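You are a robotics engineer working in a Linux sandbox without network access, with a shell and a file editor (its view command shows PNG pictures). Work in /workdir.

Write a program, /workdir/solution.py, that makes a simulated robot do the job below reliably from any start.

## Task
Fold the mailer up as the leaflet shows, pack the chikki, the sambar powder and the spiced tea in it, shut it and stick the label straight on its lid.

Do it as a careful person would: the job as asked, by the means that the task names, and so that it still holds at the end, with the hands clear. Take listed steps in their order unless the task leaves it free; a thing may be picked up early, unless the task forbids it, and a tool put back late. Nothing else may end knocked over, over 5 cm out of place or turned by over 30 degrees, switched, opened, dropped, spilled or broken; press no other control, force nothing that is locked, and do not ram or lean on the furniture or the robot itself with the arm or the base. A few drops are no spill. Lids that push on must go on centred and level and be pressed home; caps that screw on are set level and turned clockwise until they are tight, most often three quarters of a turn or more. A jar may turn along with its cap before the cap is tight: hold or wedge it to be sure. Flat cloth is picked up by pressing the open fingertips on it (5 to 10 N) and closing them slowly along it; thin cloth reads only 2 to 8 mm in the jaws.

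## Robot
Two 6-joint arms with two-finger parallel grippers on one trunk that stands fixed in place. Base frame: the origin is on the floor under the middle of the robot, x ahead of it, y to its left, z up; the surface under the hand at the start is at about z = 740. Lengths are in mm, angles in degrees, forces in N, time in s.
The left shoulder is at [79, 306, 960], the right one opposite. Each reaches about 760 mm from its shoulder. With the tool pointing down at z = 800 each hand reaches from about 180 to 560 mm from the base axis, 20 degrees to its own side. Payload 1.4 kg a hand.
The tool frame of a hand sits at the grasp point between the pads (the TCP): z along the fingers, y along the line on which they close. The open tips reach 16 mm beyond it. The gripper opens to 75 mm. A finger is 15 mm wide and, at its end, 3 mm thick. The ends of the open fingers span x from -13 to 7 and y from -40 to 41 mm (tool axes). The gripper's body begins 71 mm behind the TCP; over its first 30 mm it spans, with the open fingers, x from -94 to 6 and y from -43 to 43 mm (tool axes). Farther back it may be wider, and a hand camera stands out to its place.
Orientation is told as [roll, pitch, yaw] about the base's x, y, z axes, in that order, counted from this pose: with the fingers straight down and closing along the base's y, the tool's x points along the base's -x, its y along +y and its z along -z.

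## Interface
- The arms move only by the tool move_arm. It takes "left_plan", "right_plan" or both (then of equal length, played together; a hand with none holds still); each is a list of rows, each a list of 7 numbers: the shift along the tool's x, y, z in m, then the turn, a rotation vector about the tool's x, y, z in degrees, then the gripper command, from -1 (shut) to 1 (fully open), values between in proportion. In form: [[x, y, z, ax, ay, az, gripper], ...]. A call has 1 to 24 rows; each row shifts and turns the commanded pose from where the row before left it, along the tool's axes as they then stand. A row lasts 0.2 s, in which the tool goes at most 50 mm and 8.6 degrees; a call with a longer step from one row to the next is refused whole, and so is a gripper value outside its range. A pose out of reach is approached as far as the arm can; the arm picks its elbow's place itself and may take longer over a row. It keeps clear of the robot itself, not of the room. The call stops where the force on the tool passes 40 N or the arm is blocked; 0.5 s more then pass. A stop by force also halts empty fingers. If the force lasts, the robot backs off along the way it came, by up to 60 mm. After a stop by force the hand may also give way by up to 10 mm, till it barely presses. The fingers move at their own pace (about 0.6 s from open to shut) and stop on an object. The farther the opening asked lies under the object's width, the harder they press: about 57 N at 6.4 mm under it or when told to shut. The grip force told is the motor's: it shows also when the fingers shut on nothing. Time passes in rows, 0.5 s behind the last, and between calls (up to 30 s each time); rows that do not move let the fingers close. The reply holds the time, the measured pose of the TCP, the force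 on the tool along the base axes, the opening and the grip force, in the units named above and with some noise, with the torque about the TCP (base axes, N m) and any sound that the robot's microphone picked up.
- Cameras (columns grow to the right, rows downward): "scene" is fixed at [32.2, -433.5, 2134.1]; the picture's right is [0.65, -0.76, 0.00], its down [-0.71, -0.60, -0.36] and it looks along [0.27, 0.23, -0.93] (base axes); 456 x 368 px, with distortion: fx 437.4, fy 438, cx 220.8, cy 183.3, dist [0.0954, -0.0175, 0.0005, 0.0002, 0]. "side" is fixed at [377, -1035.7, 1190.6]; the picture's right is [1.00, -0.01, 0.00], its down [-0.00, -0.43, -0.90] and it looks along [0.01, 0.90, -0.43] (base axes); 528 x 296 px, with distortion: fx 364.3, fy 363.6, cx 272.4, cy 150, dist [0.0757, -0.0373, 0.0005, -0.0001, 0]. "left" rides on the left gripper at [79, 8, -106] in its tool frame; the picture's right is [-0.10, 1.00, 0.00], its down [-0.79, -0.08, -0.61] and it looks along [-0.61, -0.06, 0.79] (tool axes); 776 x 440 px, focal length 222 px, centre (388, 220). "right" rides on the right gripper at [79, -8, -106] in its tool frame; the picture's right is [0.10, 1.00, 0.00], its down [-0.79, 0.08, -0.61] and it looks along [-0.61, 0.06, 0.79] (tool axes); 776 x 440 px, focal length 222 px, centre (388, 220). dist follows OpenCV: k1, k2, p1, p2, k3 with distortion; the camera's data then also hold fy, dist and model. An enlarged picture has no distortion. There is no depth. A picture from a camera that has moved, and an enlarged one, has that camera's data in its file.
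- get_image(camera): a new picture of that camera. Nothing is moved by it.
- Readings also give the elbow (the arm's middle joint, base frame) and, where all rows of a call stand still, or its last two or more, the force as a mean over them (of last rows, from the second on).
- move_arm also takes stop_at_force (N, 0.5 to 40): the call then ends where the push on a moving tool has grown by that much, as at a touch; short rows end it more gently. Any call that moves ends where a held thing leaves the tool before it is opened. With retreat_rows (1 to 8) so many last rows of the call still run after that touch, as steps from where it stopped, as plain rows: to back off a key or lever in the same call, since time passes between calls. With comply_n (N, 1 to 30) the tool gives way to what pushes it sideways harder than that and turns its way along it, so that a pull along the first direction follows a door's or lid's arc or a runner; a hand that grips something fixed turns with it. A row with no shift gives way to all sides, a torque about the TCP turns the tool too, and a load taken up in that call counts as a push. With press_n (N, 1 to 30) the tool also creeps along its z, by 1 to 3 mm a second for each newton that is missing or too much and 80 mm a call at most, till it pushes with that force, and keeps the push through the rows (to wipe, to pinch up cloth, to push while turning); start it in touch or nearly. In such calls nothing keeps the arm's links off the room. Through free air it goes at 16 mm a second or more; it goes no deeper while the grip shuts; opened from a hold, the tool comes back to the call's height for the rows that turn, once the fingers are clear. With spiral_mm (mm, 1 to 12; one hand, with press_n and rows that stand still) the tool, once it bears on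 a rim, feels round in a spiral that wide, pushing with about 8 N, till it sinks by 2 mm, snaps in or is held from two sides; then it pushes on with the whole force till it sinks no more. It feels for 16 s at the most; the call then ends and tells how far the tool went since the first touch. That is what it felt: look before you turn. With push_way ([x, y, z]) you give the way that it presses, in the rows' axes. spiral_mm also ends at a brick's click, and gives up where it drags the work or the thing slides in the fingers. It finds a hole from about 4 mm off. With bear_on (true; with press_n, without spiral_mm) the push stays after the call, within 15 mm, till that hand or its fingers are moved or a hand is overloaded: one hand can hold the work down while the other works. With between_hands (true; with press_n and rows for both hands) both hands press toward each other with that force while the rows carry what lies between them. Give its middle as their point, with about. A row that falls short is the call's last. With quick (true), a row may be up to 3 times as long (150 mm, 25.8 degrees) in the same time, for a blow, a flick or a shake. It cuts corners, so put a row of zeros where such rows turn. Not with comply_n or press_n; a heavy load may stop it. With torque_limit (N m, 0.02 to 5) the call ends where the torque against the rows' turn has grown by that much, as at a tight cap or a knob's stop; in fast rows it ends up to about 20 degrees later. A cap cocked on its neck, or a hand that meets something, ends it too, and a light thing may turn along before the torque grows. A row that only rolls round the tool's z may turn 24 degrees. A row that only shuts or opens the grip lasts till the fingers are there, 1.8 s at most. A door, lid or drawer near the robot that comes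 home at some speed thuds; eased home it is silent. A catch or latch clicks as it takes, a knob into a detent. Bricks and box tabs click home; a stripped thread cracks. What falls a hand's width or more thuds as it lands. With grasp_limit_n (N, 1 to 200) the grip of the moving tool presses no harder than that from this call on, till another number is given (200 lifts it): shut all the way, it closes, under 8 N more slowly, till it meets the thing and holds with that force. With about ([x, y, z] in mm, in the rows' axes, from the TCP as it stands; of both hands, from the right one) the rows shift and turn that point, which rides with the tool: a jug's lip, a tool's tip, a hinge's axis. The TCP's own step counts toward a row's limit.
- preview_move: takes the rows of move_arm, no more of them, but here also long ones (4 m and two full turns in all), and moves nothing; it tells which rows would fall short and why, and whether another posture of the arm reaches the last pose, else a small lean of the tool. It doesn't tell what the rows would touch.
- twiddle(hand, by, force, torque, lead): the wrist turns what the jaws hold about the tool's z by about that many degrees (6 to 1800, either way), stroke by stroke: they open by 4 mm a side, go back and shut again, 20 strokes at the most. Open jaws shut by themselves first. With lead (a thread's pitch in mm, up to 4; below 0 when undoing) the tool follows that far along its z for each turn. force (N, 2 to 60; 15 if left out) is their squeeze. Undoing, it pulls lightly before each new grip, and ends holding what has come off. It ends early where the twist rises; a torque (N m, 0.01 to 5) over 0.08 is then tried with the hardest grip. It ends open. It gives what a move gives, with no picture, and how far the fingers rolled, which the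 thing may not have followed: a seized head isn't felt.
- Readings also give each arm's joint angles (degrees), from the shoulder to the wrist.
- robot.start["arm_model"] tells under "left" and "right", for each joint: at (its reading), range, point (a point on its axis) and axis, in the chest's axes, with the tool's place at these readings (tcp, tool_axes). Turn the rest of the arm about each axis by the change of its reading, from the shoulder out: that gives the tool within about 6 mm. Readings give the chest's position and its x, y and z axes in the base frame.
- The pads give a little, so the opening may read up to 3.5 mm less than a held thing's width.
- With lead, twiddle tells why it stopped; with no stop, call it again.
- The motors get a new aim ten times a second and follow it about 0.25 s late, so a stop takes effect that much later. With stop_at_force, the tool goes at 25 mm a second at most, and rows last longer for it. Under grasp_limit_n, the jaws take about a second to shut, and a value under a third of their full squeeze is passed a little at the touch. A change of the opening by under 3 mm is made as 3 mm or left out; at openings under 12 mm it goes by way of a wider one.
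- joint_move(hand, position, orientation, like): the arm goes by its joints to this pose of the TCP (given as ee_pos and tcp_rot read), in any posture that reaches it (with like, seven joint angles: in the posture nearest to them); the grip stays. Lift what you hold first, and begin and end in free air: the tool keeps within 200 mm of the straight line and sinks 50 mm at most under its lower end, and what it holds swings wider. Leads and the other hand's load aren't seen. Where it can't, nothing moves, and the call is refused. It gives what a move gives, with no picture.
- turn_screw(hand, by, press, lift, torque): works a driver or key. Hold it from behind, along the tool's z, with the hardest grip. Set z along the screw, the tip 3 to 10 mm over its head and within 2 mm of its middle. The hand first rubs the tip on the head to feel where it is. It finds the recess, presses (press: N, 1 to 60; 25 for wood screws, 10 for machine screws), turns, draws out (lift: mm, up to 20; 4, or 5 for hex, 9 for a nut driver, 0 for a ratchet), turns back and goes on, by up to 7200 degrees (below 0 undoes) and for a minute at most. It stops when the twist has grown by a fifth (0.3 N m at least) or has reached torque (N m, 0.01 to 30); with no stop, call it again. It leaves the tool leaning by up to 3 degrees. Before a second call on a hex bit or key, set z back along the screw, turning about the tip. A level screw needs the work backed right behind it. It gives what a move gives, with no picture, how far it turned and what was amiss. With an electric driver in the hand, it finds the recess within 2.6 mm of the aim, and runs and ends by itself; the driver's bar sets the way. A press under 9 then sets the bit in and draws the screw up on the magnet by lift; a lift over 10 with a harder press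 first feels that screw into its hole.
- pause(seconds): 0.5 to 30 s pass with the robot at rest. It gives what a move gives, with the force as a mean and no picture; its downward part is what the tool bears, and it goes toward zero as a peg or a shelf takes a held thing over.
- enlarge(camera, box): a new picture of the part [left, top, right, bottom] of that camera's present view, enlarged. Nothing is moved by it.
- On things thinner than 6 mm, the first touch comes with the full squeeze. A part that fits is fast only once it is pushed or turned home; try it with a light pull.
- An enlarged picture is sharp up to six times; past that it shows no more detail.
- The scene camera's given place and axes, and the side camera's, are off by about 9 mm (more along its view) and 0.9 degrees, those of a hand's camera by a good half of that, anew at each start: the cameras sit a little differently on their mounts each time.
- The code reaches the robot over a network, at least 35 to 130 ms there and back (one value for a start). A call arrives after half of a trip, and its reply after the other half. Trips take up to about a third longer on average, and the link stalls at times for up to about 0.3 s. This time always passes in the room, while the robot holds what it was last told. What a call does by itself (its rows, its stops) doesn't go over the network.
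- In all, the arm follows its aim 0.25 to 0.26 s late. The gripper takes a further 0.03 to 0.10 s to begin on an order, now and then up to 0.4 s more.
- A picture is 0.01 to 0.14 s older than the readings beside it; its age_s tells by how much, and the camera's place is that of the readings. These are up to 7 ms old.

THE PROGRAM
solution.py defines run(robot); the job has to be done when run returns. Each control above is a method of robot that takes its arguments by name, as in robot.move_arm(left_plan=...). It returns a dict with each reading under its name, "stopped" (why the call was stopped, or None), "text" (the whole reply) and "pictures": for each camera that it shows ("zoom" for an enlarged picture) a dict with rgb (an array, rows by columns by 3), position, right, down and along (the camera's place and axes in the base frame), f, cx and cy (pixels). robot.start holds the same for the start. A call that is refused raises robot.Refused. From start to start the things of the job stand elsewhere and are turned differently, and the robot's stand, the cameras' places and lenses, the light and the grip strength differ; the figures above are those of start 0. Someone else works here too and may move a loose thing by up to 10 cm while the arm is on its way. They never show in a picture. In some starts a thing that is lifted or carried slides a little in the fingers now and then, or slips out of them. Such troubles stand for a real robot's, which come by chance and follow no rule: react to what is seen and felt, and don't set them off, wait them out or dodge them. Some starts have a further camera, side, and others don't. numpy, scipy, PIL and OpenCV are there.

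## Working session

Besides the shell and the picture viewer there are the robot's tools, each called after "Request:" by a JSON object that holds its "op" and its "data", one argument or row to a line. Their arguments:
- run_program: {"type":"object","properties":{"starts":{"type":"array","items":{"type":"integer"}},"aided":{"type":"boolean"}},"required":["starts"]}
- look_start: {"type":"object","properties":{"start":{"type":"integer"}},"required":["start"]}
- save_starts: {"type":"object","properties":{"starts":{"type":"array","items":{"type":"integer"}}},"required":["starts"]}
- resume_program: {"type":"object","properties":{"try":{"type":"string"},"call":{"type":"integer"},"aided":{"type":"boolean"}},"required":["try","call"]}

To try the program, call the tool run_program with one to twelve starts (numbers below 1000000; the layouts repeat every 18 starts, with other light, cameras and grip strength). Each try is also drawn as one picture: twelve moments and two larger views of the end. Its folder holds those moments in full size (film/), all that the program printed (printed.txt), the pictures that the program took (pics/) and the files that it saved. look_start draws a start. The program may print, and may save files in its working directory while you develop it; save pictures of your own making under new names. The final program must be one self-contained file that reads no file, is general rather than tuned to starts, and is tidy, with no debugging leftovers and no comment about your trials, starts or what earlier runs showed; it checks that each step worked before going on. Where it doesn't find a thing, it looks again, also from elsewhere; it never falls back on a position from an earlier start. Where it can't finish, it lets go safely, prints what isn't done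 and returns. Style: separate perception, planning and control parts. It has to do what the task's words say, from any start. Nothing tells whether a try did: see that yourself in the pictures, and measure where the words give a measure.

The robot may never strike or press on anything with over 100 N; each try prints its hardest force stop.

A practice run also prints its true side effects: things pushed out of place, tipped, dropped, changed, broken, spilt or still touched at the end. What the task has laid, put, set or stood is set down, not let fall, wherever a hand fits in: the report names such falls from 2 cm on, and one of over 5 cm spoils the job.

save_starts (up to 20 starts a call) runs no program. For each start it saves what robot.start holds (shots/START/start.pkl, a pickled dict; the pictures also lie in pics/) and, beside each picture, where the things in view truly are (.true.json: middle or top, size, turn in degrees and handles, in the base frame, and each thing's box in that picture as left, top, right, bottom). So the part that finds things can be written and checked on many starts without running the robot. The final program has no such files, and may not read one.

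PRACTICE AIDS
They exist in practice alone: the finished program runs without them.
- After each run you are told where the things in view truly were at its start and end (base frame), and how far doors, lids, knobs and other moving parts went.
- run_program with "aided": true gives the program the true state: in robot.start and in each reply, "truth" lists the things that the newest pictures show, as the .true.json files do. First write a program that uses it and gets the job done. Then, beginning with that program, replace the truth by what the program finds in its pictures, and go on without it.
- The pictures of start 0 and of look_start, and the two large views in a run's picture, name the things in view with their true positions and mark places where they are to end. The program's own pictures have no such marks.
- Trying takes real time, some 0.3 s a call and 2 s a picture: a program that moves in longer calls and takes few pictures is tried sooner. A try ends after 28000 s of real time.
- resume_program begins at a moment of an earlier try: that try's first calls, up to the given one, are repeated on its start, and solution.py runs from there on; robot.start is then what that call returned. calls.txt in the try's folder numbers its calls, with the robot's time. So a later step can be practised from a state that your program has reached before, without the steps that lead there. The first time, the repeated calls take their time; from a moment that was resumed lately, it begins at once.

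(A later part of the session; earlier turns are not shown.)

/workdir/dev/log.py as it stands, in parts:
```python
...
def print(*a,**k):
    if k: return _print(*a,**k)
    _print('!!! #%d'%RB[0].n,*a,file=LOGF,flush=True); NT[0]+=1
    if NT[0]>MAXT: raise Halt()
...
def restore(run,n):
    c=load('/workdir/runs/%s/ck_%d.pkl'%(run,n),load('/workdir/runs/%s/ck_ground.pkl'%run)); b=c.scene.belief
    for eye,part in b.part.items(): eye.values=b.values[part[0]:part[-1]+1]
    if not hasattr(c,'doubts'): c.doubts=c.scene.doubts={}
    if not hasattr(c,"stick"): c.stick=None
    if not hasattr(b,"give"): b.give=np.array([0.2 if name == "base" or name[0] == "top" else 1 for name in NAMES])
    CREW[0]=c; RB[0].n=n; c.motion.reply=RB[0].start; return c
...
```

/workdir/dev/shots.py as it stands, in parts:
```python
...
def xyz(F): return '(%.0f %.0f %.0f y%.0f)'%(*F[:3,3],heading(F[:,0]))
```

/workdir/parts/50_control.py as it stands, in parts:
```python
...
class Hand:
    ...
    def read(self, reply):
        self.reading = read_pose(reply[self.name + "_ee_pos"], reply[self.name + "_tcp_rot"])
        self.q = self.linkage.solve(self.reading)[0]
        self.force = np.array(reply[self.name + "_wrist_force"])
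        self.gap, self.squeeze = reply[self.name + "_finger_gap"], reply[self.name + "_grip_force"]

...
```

```bash
cd /workdir && cat parts/50_control.py parts/55_crew.py
```

```text
# ============================================================================
# Control: the arms
# ============================================================================

def spaced(start, aims, step, turn):
    """The way through some aims, cut into rows of at most this step and turn."""
    rows = []
    for goal in aims:
        change = difference(start.tcp, goal.tcp)
        count = max(np.linalg.norm(change[:3]) / step, np.linalg.norm(change[3:]) / turn,
                    np.linalg.norm(goal.push - start.push) / 2.5, abs(goal.gap - start.gap) / max(step, 8), 0.1)
        count = int(np.ceil(count))
        rows += [start.toward(goal, (i + 1) / count) for i in range(count)]
        start = goal
    return rows


class Hand:
    """One arm: what it reads, what it was told, and where its fingers truly are."""

    FRICTION = vec(0.15, 0.4, 0.35, 0.2, 0.22, 0.15)  # how far each joint trails its command
    STIFFNESS = vec(80, 80, 80, 11, 11, 11) * 1000 * np.pi / 180  # N mm a degree

    def __init__(self, name, start):
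        self.name, self.sign = name, 1 if name == "left" else -1
        self.linkage = Linkage(start["arm_model"][name], np.array(start["chest position"]))
        self.read(start)
        self.errors = Errors(self.linkage, inverse(self.reading) @ camera_pose(start["pictures"][name]))
        self.restart(self.gap)
        self.trim = np.zeros(3)  # added to its aims, against what it was found to miss them by
        self.hold = self.load = None  # how it holds the mailer; points of what it carries, in the tool's frame

    def read(self, reply):
        self.reading = read_pose(reply[self.name + "_ee_pos"], reply[self.name + "_tcp_rot"])
        self.q = self.linkage.solve(self.reading)[0]
        self.force = np.array(reply[self.name + "_wrist_force"])
        self.gap, self.squeeze = reply[self.name + "_finger_gap"], reply[self.name + "_grip_force"]

    def restart(self, gap):
        """Takes the measured pose as the commanded one."""
        tcp = self.tcp
        self.aim = Aim(tcp[:3, 3], tcp[:3, :3], gap, (0, 0, 0))
        self.command, self.aim_q, self.lead, self.behind = self.reading, self.q, np.zeros(6), False

    def rebase(self):
        """Puts the aim where the standing command truly leads, after the errors have been estimated anew."""
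        tcp = self.errors.true_tcp(self.aim_q)
        self.aim = self.aim.but(place=apply(tcp, self.aim.on), rotation=tcp[:3, :3])

    @property
    def tcp(self):
        return self.errors.true_tcp(self.q)

    def camera(self):
        return self.tcp @ self.errors.true_mount()

    def balls(self):
        return arm_balls(self.errors, self.q, self.gap)

    def balls_at(self, aim):
        return arm_balls(self.errors, self.errors.reading_for(aim.tcp)[0], aim.gap)

    def margin(self, aim):
        return self.errors.reading_for(aim.tcp)[1]

    def row(self, aim):
        """The row that reaches an aim: each joint leads by its friction and by its share of the push."""
        q = self.linkage.within_range(self.errors.reading_for(aim.tcp)[0], aim.on)
        self.lead = np.clip(self.lead + 3 * (q - self.aim_q), -self.FRICTION, self.FRICTION)
        _, points, axes = self.linkage.chain(q)
        strain = np.cross(axes, aim.place - points) @ aim.push / self.STIFFNESS
        limits = self.linkage.LIMITS
        command = self.linkage.forward(np.clip(q + self.lead + strain, limits[:, 0] + 0.7, limits[:, 1] - 0.7))
        step = difference(self.command, command)
        excess = max(np.linalg.norm(step[:3]) / 49, np.linalg.norm(step[3:]) / 8.4, 1)
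        step, self.behind = step / excess, excess > 1
        self.command, self.aim, self.aim_q = self.command @ nudge(step), aim, q
        return [*(step[:3] / 1000).tolist(), *step[3:].tolist(), float(np.clip(aim.gap / 37.5 - 1, -1, 1))]


class Motion:
    """Moves the hands along ways given as aims in the base frame."""

    def __init__(self, robot):
        self.robot = robot
        self.left, self.right = Hand("left", robot.start), Hand("right", robot.start)
        self.hands = (self.left, self.right)
        self.reply, self.clicks = robot.start, 0

    def take(self, reply):
        for hand in self.hands:
            hand.read(reply)
        self.clicks += sum(line.count("click") for line in reply["text"].splitlines() if "heard" in line)
        self.reply = reply
        return reply

    def play(self, ways, **options):
        """Plays rows for one hand or both; tells why it stopped, if it did."""
        length = max(len(way) for way in ways.values())
        for start in range(0, length, 24):
            plans = {}
            for hand, way in ways.items():
                rows = (way + [way[-1]] * length)[start:min(length, start + 24)]
                plans[hand.name + "_plan"] = [hand.row(aim) for aim in rows]
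            reply = self.take(self.robot.move_arm(**plans, **options))
            if reply["stopped"] or "now the measured one" in reply["text"]:
                self.start_over(self.hands if reply["stopped"] else ways, ways)
                return reply["stopped"] or "a pose was out of reach"
        if any(hand.behind for hand in ways):
            return self.play({hand: [hand.aim] * 3 for hand in ways}, **options)
        return None

    def start_over(self, stopped, moving):
        """After a stop the commands are the measured poses; an idle hand that holds the mailer pushes again."""
        holding = {hand: hand.aim for hand in stopped if hand.hold is not None and hand not in moving}
        for hand in stopped:
            hand.restart(hand.aim.gap)
        if holding and not any(hand.hold for hand in moving):
            self.play({hand: spaced(hand.aim, [aim], 20, 5) for hand, aim in holding.items()})

    def go(self, hand, aims, step=35, turn=6, **options):
        return self.play({hand: spaced(hand.aim, aims, step, turn)}, **options)

    def travel(self, hand, postures, aim, **options):
        """Goes through these postures by the joints, so that the wrist never meets its stops, and ends at an aim."""
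        frames = [hand.errors.true_tcp(q) for q in joint_way([hand.aim_q] + postures, 10)[:-1]]
        gaps = np.interp(np.linspace(0, 1, len(frames)), (0.3, 0.7), (hand.aim.gap, aim.gap))
        way = [Aim(frame[:3, 3], frame[:3, :3], gap, (0, 0, 0)) for frame, gap in zip(frames, gaps)]
        return self.go(hand, way + [aim], 45, 8, **options)

    def resync(self, hand):
        """Where the robot has led a hand off its way, takes it to the commanded pose; it must be in free air."""
        off = difference(hand.reading, hand.command)
        if np.linalg.norm(off[:3]) > 9 or np.linalg.norm(off[3:]) > 4:
            try:
                self.take(self.robot.joint_move(hand=hand.name, position=hand.command[:3, 3].tolist(),
                                                orientation=[float(a) for a in told_angles(hand.command)]))
            except self.robot.Refused:
                hand.restart(hand.aim.gap)
                return "the arm doesn't get to its aim"
        return self.reply["stopped"]


# ============================================================================
# Control: what the two hands do in any step
# ============================================================================

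VIEWS = [(310, 150, 0), (360, 300, 18), (400, 130, 25), (300, 400, 5)]  # x, y and pitch of the hands for an overview


class Trouble(Exception):
    """Something in a step didn't go as planned."""


class Unfinished(Exception):
    """A step couldn't be done."""


def require(condition, trouble):
    if not condition:
        raise Trouble(trouble)


class Crew:
    """The two hands at the mailer. Their aims are given in its frame."""

    def __init__(self, robot):
        self.robot, self.motion = robot, Motion(robot)
        self.left, self.right = self.hands = self.motion.hands
        self.scene = Scene(robot, self.hands)
        self.frame, self.angles = self.scene.frame, self.scene.angles
        self.before, self.guesses = {}, []  # the mailer's shape before the present manoeuvre, and some that it may leave
        self.place = self.needed = None  # where the mailer is to lie, and the balls of the arms at work there
        self.depth = 95  # how far behind the table's edge it has to lie
        self.immovable = set()  # the cartons that couldn't be moved aside
        self.carry = self.stick = None  # the manoeuvre of a hand that holds a carton, or the label
        self.doubts = self.scene.doubts

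    def other(self, hand):
        return self.right if hand is self.left else self.left

    def local(self, thing):
        """A pose or an aim of the base frame in the mailer's."""
        return thing.into(inverse(self.frame)) if isinstance(thing, Aim) else inverse(self.frame) @ thing

    def here(self, hand):
        """The aim that a hand stands at, without its push."""
        return self.local(hand.aim).moved(-hand.trim).pressing(0)

    def miss(self, hand, aim):
        return apply(self.local(hand.tcp), aim.on) - aim.place

    def wait(self, seconds):
        self.motion.take(self.robot.pause(seconds=seconds))

    # ---- moving

    def go(self, hand, *aims, gain=0.0, may_stop=False, **options):
        """Goes through some aims; a share of what the last is missed by is made up for from then on."""
        way = [aim.moved(hand.trim).into(self.frame) for aim in aims]
        gap = arm_gap(self.other(hand).balls(), np.array([hand.balls_at(aim) for aim in way[::-3]]))
        require(may_stop or gap > -5, "the arms would meet")
        stop = self.motion.go(hand, way, **options)
        require(may_stop or not stop, stop)
        hand.trim = (hand.trim - gain * self.miss(hand, aims[-1])).clip(-16, 16) * (not stop)
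        return stop

    def strain(self, hand, *aims):
        """As go; but it is no trouble if the arm can't give all of the push. Tells whether it couldn't."""
        stop = self.go(hand, *aims, may_stop=True)
        require(not stop or "blocked" in stop, stop)
        return bool(stop)

    def insist(self, hand, *aims, **options):
        """As go; but where the fingers only lose touch with something, it starts again. Tells of other stops."""
        for _ in range(3):
            trim = hand.trim
            stop = self.go(hand, *aims, may_stop=True, **options)
            if not stop or "left the tool" not in stop:
                return stop
            hand.trim = trim
        return None

    def ease_off(self, hand, *aims, **options):
        """Goes back through some aims, and on the way stops making up for what was missed."""
        trim, hand.trim = hand.trim, np.zeros(3)
        self.go(hand, *[aim.moved(trim * part) for aim, part in zip(aims, np.linspace(1, 0, len(aims)))], **options)

    def together(self, ways, step=20, turn=5):
        """Both hands go through as many aims each, in step."""
        rows, last = {hand: [] for hand in ways}, {hand: hand.aim for hand in ways}
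        for goals in zip(*ways.values()):
            goals = {hand: goal.moved(hand.trim).into(self.frame) for hand, goal in zip(ways, goals)}
            count = max(len(spaced(last[hand], [goal], step, turn)) for hand, goal in goals.items())
            for hand, goal in goals.items():
                rows[hand] += [last[hand].toward(goal, (i + 1) / count) for i in range(count)]
            last = goals
        stop = self.motion.play(rows)
        require(not stop, stop)

    def grip(self, hand, aim, least=1.0, rows=4, **options):
        """Shuts the fingers, which must stop on something."""
        self.go(hand, *[aim] * rows, **options)
        require(hand.gap > least, "the fingers shut on nothing")

    def swing(self, hand, aim, make_way=True):
        """Goes to an aim through free air, round whatever is in the way."""
        self.release(hand)
        goal, other = aim.into(self.frame), self.other(hand)
        if make_way:
            self.make_way(other, hand.balls_at(goal))
        room = Room(self.frame, self.angles, self.scene.blocks(), other.balls())
        way, _ = route(room, hand.errors, hand.aim_q, hand.errors.reading_for(goal.tcp)[0],
                       max(goal.gap, hand.gap), hand.load)
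        hand.trim = np.zeros(3)
        options = {"grasp_limit_n": 200} if hand.load is None else {}
        stop = self.motion.travel(hand, way, goal, **options) or self.motion.resync(hand)
        require(not stop, stop)

    def make_way(self, hand, balls):
        if hand.hold is None and arm_gap(hand.balls(), balls) < 40:
            self.park(hand, balls)

    def park(self, hand, balls=None, frames=()):
        """Takes a hand to its own side of the mailer, from where its camera sees it.

        There it is clear of some balls, and of the mailer in some further poses.
        """
        (x, y), balls = self.frame[:2, 3], self.other(hand).balls() if balls is None else balls
        rooms = [Room(frame, self.angles, self.scene.blocks(), balls) for frame in (self.frame, *frames)]
        aims = [Aim((np.clip(x - 10, 320, 400), hand.sign * (np.clip(hand.sign * y + 230, 200, 400) + out), 875 + up),
                    rot(EX * hand.sign * -15) @ stance(90 * hand.sign), 75 if hand.load is None else 0)
                for out, up in ((0, 0), (60, 30), (130, 50), (220, 60), (300, 60))]
        self.swing(hand, self.local(roomiest(hand, aims, rooms)), make_way=False)

    # ---- looking

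    def look(self, hand, guesses=()):
        require(self.scene.look(hand, guesses) is not False, "the mailer isn't where it was")

    def approach(self, hand, aim):
        """Swings to an aim, given as a function, and looks; again if what it depends on has moved."""
        for _ in range(3):
            goal = aim().into(self.frame)
            self.swing(hand, aim())
            self.look(hand)
            if np.linalg.norm(aim().into(self.frame).place - goal.place) < 15:
                return
        raise Trouble("the mailer keeps moving")

    def inspect(self, hand, expected, spread=8, failures=(), if_gone=None):
        """Looks at what a manoeuvre has done to some creases; from farther off too if they don't show.

        failures: other angles that it may have left; if_gone: what to do first if the mailer isn't in its place.
        """
        self.scene.expect(expected, spread)
        self.motion.resync(hand)
        found = self.scene.look(hand, failures)
        if found is False and if_gone:
            if_gone()
        if not found or min(map(self.scene.belief.spread, expected)) > 0.6 * spread:
            self.park(hand)
            self.look(hand, failures)

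    def short_of(self, expected):
        """Shapes that the present manoeuvre leaves if it does nothing, too little or too much."""
        return between(self.before, expected, (0, 0.35, 0.7, 1.3))

    def overview(self, x, y, pitch):
        """Shots of both cameras from high above the table."""
        for hand in self.hands:
            goal = Aim((x, hand.sign * y, 988), rot(EY * -pitch) @ FINGERS_DOWN, 75 if hand.load is None else 0)
            self.swing(hand, self.local(goal), make_way=False)
        return [self.scene.snap(hand) for hand in self.hands]

    # ---- holding the mailer

    def choose(self, manoeuvre, other_arm=None):
        ease = manoeuvre.choose(self.frame, self.scene.blocks(), other_arm)
        require(ease > -0.7, "there is no room for the hand")
        return ease

    def engage(self, manoeuvre, holder=None, force=17, other_arm=None):
        """Readies a manoeuvre: its hand is freed, and the other one holds the mailer or keeps out of the way."""
        self.choose(manoeuvre, other_arm)
        self.release(manoeuvre.hand)
        other, sweep, shapes = self.other(manoeuvre.hand), manoeuvre.sweep(self.frame), manoeuvre.shapes()
        self.before, self.guesses = dict(self.angles), []
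        if holder is None:
            self.release(other)
            self.make_way(other, sweep)
        elif not self.still_holds(holder, sweep, shapes):
            self.release(other)
            holder.changes = shapes
            self.choose(holder, sweep)
            self.take_hold(holder, force)
        self.guesses = between(self.angles, shapes[-1], np.linspace(0, 1, 7))
        return manoeuvre

    def still_holds(self, holder, sweep, shapes):
        """Whether a hand holds the mailer in this way already, and can stay through a manoeuvre."""
        hand = holder.hand
        rooms = [Room(self.frame, {**self.angles, **shape}, (), sweep, holder.touched) for shape in shapes]
        return (type(hand.hold) is type(holder) and hand.hold.touched == holder.touched
                and all(min(room.eases(hand.balls(), holder.working).values()) > 0.5 for room in rooms))

    def take_hold(self, holder, force):
        take = {Press: self.press, Straddle: self.straddle, EarGrip: self.hold_ear, WallGrip: self.hold_wall}
        take[type(holder)](holder.hand, holder, force)
        holder.hand.hold = holder

    def press(self, hand, press, force):
        aim = press.aim()
        if aim.place[2] > 10:
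            self.approach(hand, lambda: aim.backed(35))
        else:
            self.swing(hand, aim.backed(35))
        self.go(hand, aim.moved(EZ * 8), gain=0.8)
        self.go(hand, aim, aim.pressing(force), step=4)

    def straddle(self, hand, straddle, force):
        self.approach(hand, lambda: straddle.aim(-45, 115, 75))
        self.go(hand, straddle.aim(-45, 40, 75), step=30)
        self.go(hand, straddle.aim(-50, 8, 75), straddle.aim(-52, 0, 75, 3), step=8)
        self.go(hand, straddle.aim(-57, 0, 30, 3), *[straddle.aim(-59, 0, 0, 3)] * 3, straddle.aim(-59, 0, 0, force),
                step=15)
        require(hand.gap > 1, "the fingers shut on nothing")
        self.scene.expect({"base": 0}, 1, 6)

    def hold_ear(self, hand, grip, force):
        self.approach(hand, lambda: grip.aim(22, 50))
        self.go(hand, grip.aim(22, 30), gain=0.8)
        self.go(hand, grip.aim(22), gain=0.5)
        self.grip(hand, grip.aim(0))
        way = zip(np.linspace(self.angles[grip.wall], grip.UPRIGHT, 6), np.linspace(3, force, 6))
        self.go(hand, *[grip.aim(0, 0, {grip.wall: angle}).pressing(share) for angle, share in way])
        self.scene.expect({grip.wall: grip.UPRIGHT}, 4)

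    def keep_upright(self, hand):
        """If a hand holds an ear, turns it till the other hand's camera shows that ear's wall upright."""
        grip = hand.hold
        for _ in range(3 * isinstance(grip, EarGrip)):
            off = grip.UPRIGHT - self.angles[grip.wall]
            if abs(off) < 1.3:
                return
            self.go(hand, self.local(hand.aim).moved(-hand.trim).into(PANELS[grip.wall].bend(off)))
            self.scene.expect({grip.wall: grip.UPRIGHT}, 3, 1)
            self.look(self.other(hand))

    def hold_wall(self, hand, grip, force):
        self.approach(hand, lambda: grip.aim(32, 50))
        self.go(hand, grip.aim(32, 32), gain=0.8)
        self.go(hand, grip.aim(32), gain=0.5)
        self.grip(hand, grip.aim(0), 5)
        self.go(hand, grip.aim(0).pressing(force))

    def release(self, hand):
        if hand.hold is not None:
            self.withdraw(hand, hand.hold.leeway)

    def withdraw(self, hand, distance):
        """Ends a hand's push, lets go of the mailer if it grips it, and draws back along its fingers."""
        aim, hand.hold = self.here(hand), None
        way = [aim]
        if hand.load is None and 1 < hand.gap < 70 and (hand.gap < 15 or hand.gap > aim.gap + 0.8):
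            aim = aim.but(gap=min(hand.gap + 22, 75))
            way += [aim] * 3
        self.insist(hand, *way, aim.moved(EZ * 2), aim.moved(EZ * 5), aim.moved(EZ * 5).backed(distance))

    # ---- checking

    def attempt(self, what, action):
        try:
            action()
        except Trouble as trouble:
            print(f"{what}: {trouble}")
            self.recover()

    def ensure(self, what, done, action, tries=3, enough=None):
        """Acts till a step is seen to be done. If it never is, goes on only if what was reached is enough."""
        for _ in range(tries):
            if done():
                return
            self.attempt(what, action)
        if not (enough or done)():
            raise Unfinished(what)

    def stand_clear(self):
        """Takes both hands off whatever they touch, and to the sides."""
        for hand in sorted(self.hands, key=lambda each: each.hold is not None):
            room = Room(self.frame, self.angles, self.scene.blocks())
            if hand.hold is not None or room.gap(hand.balls()) < 12:
                self.withdraw(hand, 70)
        for hand in self.hands:
            try:
                self.park(hand)
            except Trouble:
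                self.withdraw(hand, 50)

    def recover(self):
        """Stands clear, and looks at the mailer afresh."""
        self.stand_clear()
        self.scene.belief.loosen(10, 4, 8)
        if not all([self.scene.look(hand, self.guesses) for hand in self.hands]):
            try:
                self.scene.seek_mailer(self.overview(*VIEWS[0]), self.scene.belief.values[3] + np.r_[-60:61:4], 200)
            except Trouble:
                self.stand_clear()
```

```bash
cd /workdir && sed -n '/^class Stick/,$p' parts/44_manoeuvres.py; grep -n "def plan_stick" -A32 parts/46_layout.py; cat dev/log.py; cat dev/ck.py dev/shots.py
```

```text
class Stick(Manoeuvre):
    """Takes the label by its free end, and lays it on the lid from its far end on."""

    touched, working = (("thing", 0), "lid", "front", "flap"), 28

    def __init__(self, hand, angles, source):
        """The feeder is the first of the blocks."""
        super().__init__(hand, angles)
        self.source = source

    def variants(self):
        return itertools.product(range(-60, 76, 15), (15, 25, 35, 45), SIDES)

    def cost(self):
        return abs(self.variant[0]) / 300 + abs(self.variant[1] - 25) / 100

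    def grip(self, gap, out=0, up=0):
        """In the label's frame."""
        slant, pitch, flip = self.variant
        spot = vec(np.interp(slant, (-45, 45), (-16, 16)), -33, up)
        return Aim(spot, rot(EX * -pitch) @ tool_axes((-sind(slant), cosd(slant), 0), EZ * flip), gap).backed(out)

    def load(self):
        """The label droops from the fingers."""
        points = [(x, y, -0.6 * (y + 33)) for x in (-30, 0, 30) for y in (-20, 10, 35)]
        return apply(inverse(self.grip(0).tcp), points)

    def lay(self, up, gap=0, out=0):
        """With the fingers so high, the label's far end meets the lid where it is to lie."""
        short = 78 - np.sqrt(78 ** 2 - up ** 2) + 0.02 * up
        return self.grip(gap, out, up).moved(EY * short).into(LABEL_ON_LID)

    def stages(self):
        return [(self.grip(26, out).into(self.source), {}) for out in (30, 0)] + [(self.lay(up, 2), {}) for up in (58, 12)]

    def low_sweep(self, frame):
        """The balls of the arm while the other hand pins the label."""
        return np.array([self.hand.balls_at(aim.into(frame)) for aim in (self.lay(20), self.lay(12, 12, 25))])


def label_presser(hand, angles, y):
    stances = [stance(90 + hand.sign * turn, -hand.sign * lean, pitch)
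               for turn in (45, 70, 90, 110) for lean in (15, 25, 35) for pitch in (0, -15, -25)]
    return Press(hand, angles, [apply(LABEL_ON_LID, (0, y, 0))], ["lid", "flap"], stances)


def plan_stick(hands, frame, angles, source, blocks):
    """The way of taking the label that has most room, and leaves most for the other hand to pin it."""
    best, most = None, -np.inf
    for hand, other in (hands, hands[::-1]):
        stick, pin = Stick(hand, angles, source), label_presser(other, angles, 28)
        for stick.variant, cost, ease in zip(*stick.rate(frame, blocks)):
            if min(ease, 0.9) - 2 * cost > most:
                worth = min(ease, 0.9, pin.choose(frame, blocks, stick.low_sweep(frame))) - 2 * cost
                if worth > most:
                    best, most = (stick, stick.variant), worth
    stick, stick.variant = best
    return stick


# ---------------------------------------------------------------- development logging
import pickle, time, traceback
np.set_printoptions(precision=1,suppress=True,linewidth=200)
LOGF=open('log.txt','w'); DATA=[]; TANG={}; TRUE={}; CREW=[None]; RB=[None]; FAKE=False; STOP_AFTER=None
def P(*a): print(*a,file=LOGF,flush=True)
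_print=print
def print(*a,**k):
    if k: return _print(*a,**k)
    _print('!!! #%d'%RB[0].n,*a,file=LOGF,flush=True); NT[0]+=1
    if NT[0]>MAXT: raise Halt()
GUARD=True; NT=[0]; MAXT=9; MAXCLOCK=1600
class Halt(BaseException): pass
TNAMES={'mailer front wall':'front','mailer back wall':'back','mailer lid':'lid','mailer tuck flap':'flap'}
for s_,w_ in ((1,'right'),(-1,'left')):
    TNAMES.update({f'mailer {w_} front ear':('front ear',s_),f'mailer {w_} back ear':('back ear',s_),f'mailer {w_} outer wall':('outer',s_),f'mailer {w_} wall top':('top',s_),f'mailer {w_} inner wall':('inner',s_),f'mailer {w_} lid wing':('wing',s_),f'mailer {w_} wing':('wing',s_)})
def short(k): return k if isinstance(k,str) else ''.join(str(w)[0] for w in k[0].split())+('+-'[k[1]<0] if k[0]!='thing' else str(k[1]))
def xyz(F): return '(%.0f %.0f %.0f)'%(F[0,3],F[1,3],heading(F[:,0]))
class Count:
    def __init__(s,robot): s.r,s.n,s.start,s.Refused,s.clock=robot,0,robot.start,robot.Refused,0; s.upd(robot.start)
    def upd(s,r):
        s.clock=r.get('clock',s.clock)
        for t in r.get('truth',[]):
            TRUE[t['name']]=t
            if t['name'] in TNAMES and 'now' in t: TANG[TNAMES[t['name']]]=t['now']
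    def __getattr__(s,k):
        def f(**a):
            if s.clock>MAXCLOCK: raise Halt()
            s.n+=1; r=getattr(s.r,k)(**a); s.upd(r)
            if r.get('stopped'): P('#%d'%s.n,'STOP',k,[x for x in a if 'plan' in x],r['stopped'][:150])
            for l in r.get('text','').split('\n'):
                if 'heard' in l or 'now the measured' in l: P('#%d'%s.n,'TEXT',l[:150])
            return r
        return f
def shape(names=None):
    c=CREW[0]; t=TRUE.get('mailer'); o='E'+xyz(c.frame)+(' T(%.0f %.0f %.0f t%s)'%(*t['centre'][:2],t['yaw'],t['tilt']) if t else '')
    return o+' '+' '.join('%s=%d/%d'%(short(k),round(v),round(TANG.get(k,0))) for k,v in c.angles.items() if (k in names if names is not None else abs(v)>2.5 or abs(TANG.get(k,0))>2.5) or abs(v-TANG.get(k,v))>7)
def thing(n):
    t=TRUE.get(n); return '%s T(%.0f %.0f %.0f y%.0f t%s)'%(n[:6],*t['centre'],t['yaw'],t.get('tilt')) if t else ''
def brief(v):
    if isinstance(v,tuple): return '('+','.join(map(brief,v))+')'
    if isinstance(v,np.ndarray) and v.shape==(3,3): return 't%d>%d,c%d'%(round(np.degrees(np.arccos(np.clip(-v[2,2],-1,1)))),round(heading(-v[:,2])),round(heading(v[:,0])))
    if isinstance(v,np.ndarray) and v.shape==(4,4): return xyz(v)
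    return str(v)
def limits(m,F,blocks,other):
    o=[]
    for a,ch in m.stages():
        q,mar=m.hand.errors.reading_for(a.into(F).tcp); d=Room(F,{**m.angles,**ch},blocks,other,m.touched).eases(arm_balls(m.hand.errors,q,a.gap),m.working); lim=Linkage.LIMITS
        j=np.minimum(q-lim[:,0],lim[:,1]-q); d['J%d'%(j.argmin()+1) if j.min()<=mar+0.01 else 'reach']=(mar-3)/11; n=min(d,key=d.get); o.append('%.1f%s'%(d[n],short(n)))
    return ' '.join(o)
def wrap_(owner,name,after=None,before=None):
    f=getattr(owner,name) if owner else globals()[name]
    def g(*a,**k):
        if before: before(*a,**k)
        r=f(*a,**k)
        if after: after(r,*a,**k)
        return r
    setattr(owner,name,g) if owner else globals().__setitem__(name,g)
def arg(x): return x.name[0].upper() if isinstance(x,Hand) else short(x) if isinstance(x,(str,tuple)) and len(x) and isinstance(x[0],str) else type(x).__name__ if isinstance(x,Manoeuvre) else ''
for n_ in 'survey calibrate seek_carton pick_up set_down shove drag start_panel fold_front fold_back fold_ear raise_side roll_side seat_side fold_on_lid roll_wing shut_lid take_label lay_label smooth_label stick_label'.split():
    wrap_(None,n_,before=lambda c,*a,n=n_,**k:P('== #%d t%.0f cpu%.0f'%(RB[0].n,RB[0].clock,time.process_time()),n,*[arg(x) for x in a]),
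          after=lambda r,c,*a,n=n_,**k:P('   ->',*([thing('label')] if 'label' in n else [thing(x) for x in CARTONS] if n in('pick_up','set_down','seek_carton') else [shape()])))
wrap_(None,'survey',after=lambda r,c:P('   things',*['%s%s %s'%(n[:6],xyz(b.frame),thing(n)) for n,b in c.scene.cartons.items()],'feeder',xyz(c.scene.feeder),thing('label feeder'),'edge',xyz(c.scene.ground.edge),'leaflet',c.scene.leaflet and xyz(c.scene.leaflet.frame)))
wrap_(None,'choose_place',after=lambda r,st,*a:remoteness(r,a[0])>1 and P('   place',xyz(r),*['%s%s %.2f'%(type(m).__name__[:6],m.hand.name[0].upper(),e) for x in st for e,m in [best_of(x,r,a[3])] if e<0.6]))
wrap_(None,'plan_shove',after=lambda r,h,F,*a:P('   plan_shove',r and (xyz(F@r[0].move),[(n.spot[:2],brief(n.variant)) for n in r])))
wrap_(None,'best_of',after=lambda r,ms,F,bl:isinstance(r[1],Carry) and P('   carry',r[1].hand.name[0].upper(),'%.2f'%r[0],brief(r[1].variant),limits(r[1],F,bl,None)))
wrap_(None,'route',after=lambda r,*a,**k:r[1]<12 and P('   route room %.0f'%r[1],len(r[0])))
wrap_(Crew,'choose',after=lambda r,c,m,o=None:P('   choose',type(m).__name__,m.hand.name[0].upper(),'%.2f'%r,brief(m.variant),limits(m,c.frame,c.scene.blocks(),o) if r<0.6 else ''))
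wrap_(Crew,'recover',after=lambda r,c:P('   recovered',shape()))
wrap_(Crew,'park',before=lambda c,h,*a:P('   park',h.name[0].upper()))
wrap_(Crew,'__init__',after=lambda r,c,*a:CREW.__setitem__(0,c))
wrap_(Crew,'grip',after=lambda r,c,h,*a,**k:P('   #%d grip %.1f'%(RB[0].n,h.gap)))
def went(r,c,h,*aims,**k):
    e=c.miss(h,aims[-1]); F=h.force@c.frame[:3,:3]
    P('     #%d go %s'%(RB[0].n,h.name[0].upper()),aims[-1].place,'e',e,'trim',h.trim,'F',F,'g%.1f'%h.gap+('/%.0f'%c.motion.reply[h.name+'_grip_force'] if h.gap<25 and h.aim.gap<h.gap else ''),' '.join('%s=%d'%(short(k),round(v)) for k,v in TANG.items() if abs(v-LAST.get(k,0))>1.5)); LAST.update({k:v for k,v in TANG.items() if abs(v-LAST.get(k,0))>1.5})
LAST={}
wrap_(Crew,'go',after=went)
def before_fit(s,shot,guesses=()):
    DATA.append(dict(n=RB[0].n,cam=shot.hand.name,values=s.belief.values.copy(),cov=np.float32(s.belief.covariance),postures=[h.errors.posture for h in s.hands],q=[h.q for h in s.hands],gaps=[h.gap for h in s.hands],palettes={h.name:v for h,v in s.palettes.items()},guesses=list(guesses),ang=dict(TANG),truth=dict(TRUE)))
    s.was=apply(inverse(s.frame)@shot.hand.tcp,(0,0,16))
def after_fit(r,s,shot,guesses=()):
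    P('    #%d look %s %s q%.2f/%d'%(RB[0].n,shot.hand.name[0].upper(),r,s.quality,s.points),'d',apply(inverse(s.frame)@shot.hand.tcp,(0,0,16))-s.was,shape(guesses[0] if guesses else ()))
    sk=Fit(s.belief,shot.view,shot.hand.errors,shot.camera).sketch(); im=np.clip(shot.view.rgb,0,255).astype(np.uint8).copy()
    for p,q in zip(sk.pixels,sk.matches()): cv2.circle(im,(int(p[0]*4),int(p[1]*4)),4,(0,255,0) if q>.4 else (255,0,0),-1,shift=2)
    cv2.putText(im,'%d %s %.2f'%(RB[0].n,shot.hand.name,s.quality),(5,430),0,0.6,(255,255,0),2); cv2.imwrite('look_%04d_%s.jpg'%(RB[0].n,shot.hand.name[0]),im[...,::-1])
wrap_(Scene,'fit',after=after_fit,before=before_fit)
wrap_(Scene,'find_carton',after=lambda r,s,sg,n,*a,**k:P('    find',r,n,xyz(s.cartons[n].frame) if r else '',thing(n)))
wrap_(Scene,'sharpen_carton',after=lambda r,s,n:P('    sharpen',r,xyz(s.cartons[n].frame),thing(n)))
wrap_(Scene,'find_label',after=lambda r,s,*a:P('    label %.2f'%r[1],xyz(r[0]),thing('label')))
class Pk(pickle.Pickler):
    def persistent_id(s,o):
        if isinstance(o,type) and globals().get(o.__name__) is o and o.__module__==Crew.__module__: return 'C'+o.__name__
        if o is RB[0]: return 'robot'
        if isinstance(o,Shot) or (isinstance(o,dict) and 'left_ee_pos' in o): return 'none'
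        if isinstance(o,tuple) and len(o)==3 and isinstance(o[0],list) and isinstance(o[1],np.ndarray) and isinstance(o[2],list): return 'none'
        if isinstance(o,Ground) and not s.whole: return 'ground'
def dump(o,f,whole=False):
    with open(f,'wb') as h: p=Pk(h); p.whole=whole; p.dump(o)
def load(f,ground=None):
    u=type('U',(pickle.Unpickler,),{'persistent_load':lambda s,i:{'robot':RB[0],'none':None,'ground':ground}[i] if i[0]!='C' else globals()[i[1:]]})
    return u(open(f,'rb')).load()
def restore(run,n):
    c=load('/workdir/runs/%s/ck_%d.pkl'%(run,n),load('/workdir/runs/%s/ck_ground.pkl'%run)); b=c.scene.belief
    for eye,part in b.part.items(): eye.values=b.values[part[0]:part[-1]+1]
    if not hasattr(c,'doubts'): c.doubts=c.scene.doubts={}
    if not hasattr(c,"stick"): c.stick=None
    if not hasattr(b,"give"): b.give=np.array([0.2 if name == "base" or name[0] == "top" else 1 for name in NAMES])
    CREW[0]=c; RB[0].n=n; c.motion.reply=RB[0].start; return c
def checkpoint(c,*a,**k):
    import os
    if GUARD and TRUE and max(abs(c.angles[k]-TANG.get(k,c.angles[k])) for k in ('front','back','lid',('outer',1),('outer',-1)))>28: P('GUARD',shape()); raise Halt()
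    if c.scene.surveyed:
        if not os.path.exists('ck_ground.pkl'): dump(c.scene.ground,'ck_ground.pkl',True)
        dump(c,'ck_%d.pkl'%RB[0].n)
for n_ in 'move_carton shove drag start_panel fold_front fold_back fold_ear raise_side roll_side seat_side raise_lid fold_wing fold_flap roll_wing shut_lid stick_label'.split(): wrap_(None,n_,before=checkpoint)
_run=run; RESUME=None; TWEAK=lambda robot:None
def run(robot):
    RB[0]=Count(robot); TWEAK(robot); pickle.dump({k:v for k,v in robot.start.items()},open('start.pkl','wb'))
    if STOP_AFTER:
        for k in list(STEPS)[STOP_AFTER:]: del STEPS[k]
    try:
        if RESUME: RESUME[2](restore(*RESUME[:2]))
        else: _run(RB[0])
    except Halt: P('HALT')
    except Exception: P('CRASH',traceback.format_exc()[-1200:])
    P('END #%d t%.0f cpu%.0f'%(RB[0].n,RB[0].clock,time.process_time()),shape(),thing('label'),*[thing(x) for x in CARTONS])
    pickle.dump(DATA,open('data.pkl','wb'))
import sys,glob,json,pickle,os
for f in sorted(glob.glob('/workdir/parts/*.py')): exec(compile(open(f).read(),f,'exec'))
np.set_printoptions(precision=1,suppress=True,linewidth=200)
def load(f,ground=None):
    u=type('U',(pickle.Unpickler,),{'persistent_load':lambda s,i:{'robot':None,'none':None,'ground':ground}[i] if i[0]!='C' else globals()[i[1:]]})
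    return u(open(f,'rb')).load()
def restore(run,n):
    c=load('/workdir/runs/%s/ck_%d.pkl'%(run,n),load('/workdir/runs/%s/ck_ground.pkl'%run)); b=c.scene.belief
    for eye,part in b.part.items(): eye.values=b.values[part[0]:part[-1]+1]
    return c
exec(open('dev/ck.py').read())
import re
def replay(run,n):
    """The crew and the shot of look n, with the belief as it was just after."""
    D=pickle.load(open(f'runs/{run}/data.pkl','rb')); i=max(k for k,d in enumerate(D) if d['n']==n); d=D[i]; nx=D[min(i+1,len(D)-1)]
    ck=max(k for k in (int(re.findall(r'ck_(\d+)',f)[0]) for f in glob.glob(f'runs/{run}/ck_[0-9]*.pkl')) if k<=n)
    c=restore(run,ck); b=c.scene.belief; h=getattr(c,d['cam']); k=c.hands.index(h)
    b.values[:]=d['values']; b.covariance=np.float64(d['cov'])
    for e,p,q,g in zip(c.hands,d['postures'],d['q'],d['gaps']): e.errors.posture,e.q,e.gap=p,q,g
    cam=h.linkage.forward(d['q'][k])@h.errors.mount
    f=min(glob.glob(f'runs/{run}/pics/*_{h.name}.json'),key=lambda f:np.linalg.norm(json.load(open(f))['position']-cam[:3,3]))
    pic=json.load(open(f)); pic['rgb']=cv2.imread(f[:-4]+'png')[...,::-1]
    shot=Shot(pic,h); v=shot.view; iv=inverse(shot.camera())
    for e in c.hands: v.hide(apply(iv,e.balls()),RADII)
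    v.table,v.card=d['palettes'][h.name]; c.scene.publish(); c.scene.shot=shot; c.truth=d['truth']; c.guesses=d['guesses']; c.ang=d['ang']
    return c,shot
def xyz(F): return '(%.0f %.0f %.0f y%.0f)'%(*F[:3,3],heading(F[:,0]))
```

```bash
cd /workdir && cat > /tmp/f.py <<'E'
exec(open('dev/shots.py').read())
run='092_start35'
for n in sorted(int(re.findall(r'ck_(\d+)',f)[0]) for f in glob.glob(f'runs/{run}/ck_[0-9]*.pkl')):
    c=restore(run,n); print(n,xyz(c.scene.feeder),xyz(c.frame))
E
python3 /tmp/f.py; tail -32 runs/092_start35/log.txt | cut -c1-220; grep -h "things" runs/092_start35/log.txt | cut -c1-400
```

```text
22 (533 -148 740 y-121) (356 89 740 y-88)
35 (533 -148 740 y-121) (356 89 740 y-88)
46 (533 -148 740 y-121) (351 147 740 y-74)
70 (533 -148 740 y-121) (355 124 740 y-86)
80 (533 -148 740 y-121) (354 125 740 y-86)
90 (533 -148 740 y-121) (354 125 739 y-85)
113 (533 -148 740 y-121) (353 126 740 y-85)
125 (533 -148 740 y-121) (354 126 740 y-85)
177 (533 -148 740 y-121) (331 123 739 y-71)
221 (535 -151 740 y151) (320 127 739 y-99)
233 (535 -151 740 y151) (366 -5 739 y-98)
249 (535 -151 740 y151) (363 -6 739 y-100)
260 (535 -151 740 y151) (364 -6 739 y-99)
275 (535 -151 740 y151) (360 -2 739 y-97)
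286 (535 -151 740 y151) (359 -1 739 y-97)
304 (535 -151 740 y151) (358 -2 739 y-98)
330 (535 -151 740 y151) (357 -2 739 y-97)
336 (535 -151 740 y151) (358 -2 739 y-97)
357 (535 -151 740 y151) (357 -2 739 y-96)
376 (535 -151 740 y151) (358 -3 739 y-96)
382 (535 -151 740 y151) (358 -3 739 y-96)
402 (535 -151 740 y151) (358 -3 739 y-96)
414 (535 -151 740 y151) (358 -3 740 y-96)
429 (535 -151 740 y151) (360 -2 739 y-96)
445 (535 -151 740 y151) (359 -1 740 y-96)
462 (535 -151 740 y151) (360 -1 740 y-96)
481 (535 -151 740 y151) (360 -2 740 y-96)
496 (535 -151 740 y151) (359 -3 740 y-97)
516 (535 -151 740 y151) (361 -1 740 y-97)
536 (535 -151 740 y151) (361 -1 740 y-97)
555 (535 -151 740 y151) (359 -2 740 y-98)
578 (535 -151 740 y151) (357 1 740 y-98)
586 (535 -151 740 y151) (356 -3 740 y-99)
593 (535 -151 740 y151) (356 -3 740 y-99)
    label 0.10 (521 -120 143) label T(502 -132 815 y-121 t0)
!!! #582 sticking the label on: the label isn't on its feeder
   park L
   park R
    #585 look L True q0.80/83 d [ 0.6 -2.6  0. ] E(356 -1 -99) T(362 -5 -99 t0) lid=89/91 flap=91/88
    #586 look R True q0.81/83 d [-2.9 -1.3  0. ] E(356 -3 -99) T(362 -5 -99 t0) lid=88/91 flap=91/88
   recovered E(356 -3 -99) T(362 -5 -99 t0) front=91/89 back=90/91 lid=88/91 flap=91/88 fe+=90/90 be+=90/90 w+=94/93 o+=89/90 t+=86/87 i+=95/92 fe-=90/90 be-=90/90 w-=95/93 o-=90/90 t-=85/86 i-=95/93
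== #586 t1129 cpu131 stick_label
== #586 t1129 cpu131 take_label
   park R
    #589 look L True q0.57/16 d [-0.9 -0.8 -1.5] E(356 -4 -99) T(362 -5 -99 t0) 
    label 0.04 (521 -120 143) label T(502 -132 815 y-121 t0)
!!! #589 sticking the label on: the label isn't on its feeder
   park L
   park R
    #592 look L True q0.81/85 d [2.  1.3 0. ] E(355 -2 -99) T(362 -5 -99 t0) lid=90/91 flap=91/88
    #593 look R True q0.81/81 d [-1.1 -1.5 -0.1] E(356 -3 -99) T(362 -5 -99 t0) lid=89/91 flap=91/88
   recovered E(356 -3 -99) T(362 -5 -99 t0) front=91/89 back=90/91 lid=89/91 flap=91/88 fe+=90/90 be+=90/90 w+=94/93 o+=89/90 t+=86/87 i+=95/92 fe-=90/90 be-=90/90 w-=95/93 o-=90/90 t-=85/86 i-=95/93
== #593 t1142 cpu134 stick_label
== #593 t1142 cpu134 take_label
    #595 look L True q0.53/16 d [-0.8 -1.  -1.6] E(356 -3 -99) T(362 -5 -99 t0) 
    label 0.05 (521 -120 144) label T(502 -132 815 y-121 t0)
!!! #595 sticking the label on: the label isn't on its feeder
   park L
   park R
    #598 look L True q0.82/81 d [1.7 1.  0. ] E(356 -1 -99) T(362 -5 -99 t0) lid=90/91 flap=90/88
    #599 look R True q0.86/110 d [-1.3 -1.3  0. ] E(356 -3 -99) T(362 -5 -99 t0) lid=91/91 flap=90/88
   recovered E(356 -3 -99) T(362 -5 -99 t0) front=91/89 back=90/91 lid=91/91 flap=90/88 fe+=90/90 be+=90/90 w+=94/93 o+=89/90 t+=86/87 i+=95/92 fe-=90/90 be-=90/90 w-=95/93 o-=90/90 t-=85/86 i-=95/93
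!!! #599 Failed: sticking the label on. Not done: stick the label straight on the lid.
   park L
   park R
END #601 t1158 cpu137 E(356 -3 -99) T(362 -5 -99 t0) front=91/89 back=90/91 lid=91/91 flap=90/88 fe+=90/90 be+=90/90 w+=94/93 o+=89/90 t+=86/87 i+=95/92 fe-=90/90 be-=90/90 w-=95/93 o-=90/90 t-=85/86 i-=95/93 label T(502
   things sambar(430 473 54) sambar T(441 472 751 y53 t0) chikki(308 -380 -10) chikki T(309 -381 749 y-14 t0) spiced(509 -344 80) spiced T(512 -349 751 y-102 t0) feeder (533 -148 -121) label  T(535 -151 777 y-121 t0) edge (213 0 1) leaflet (756 228 4)
```

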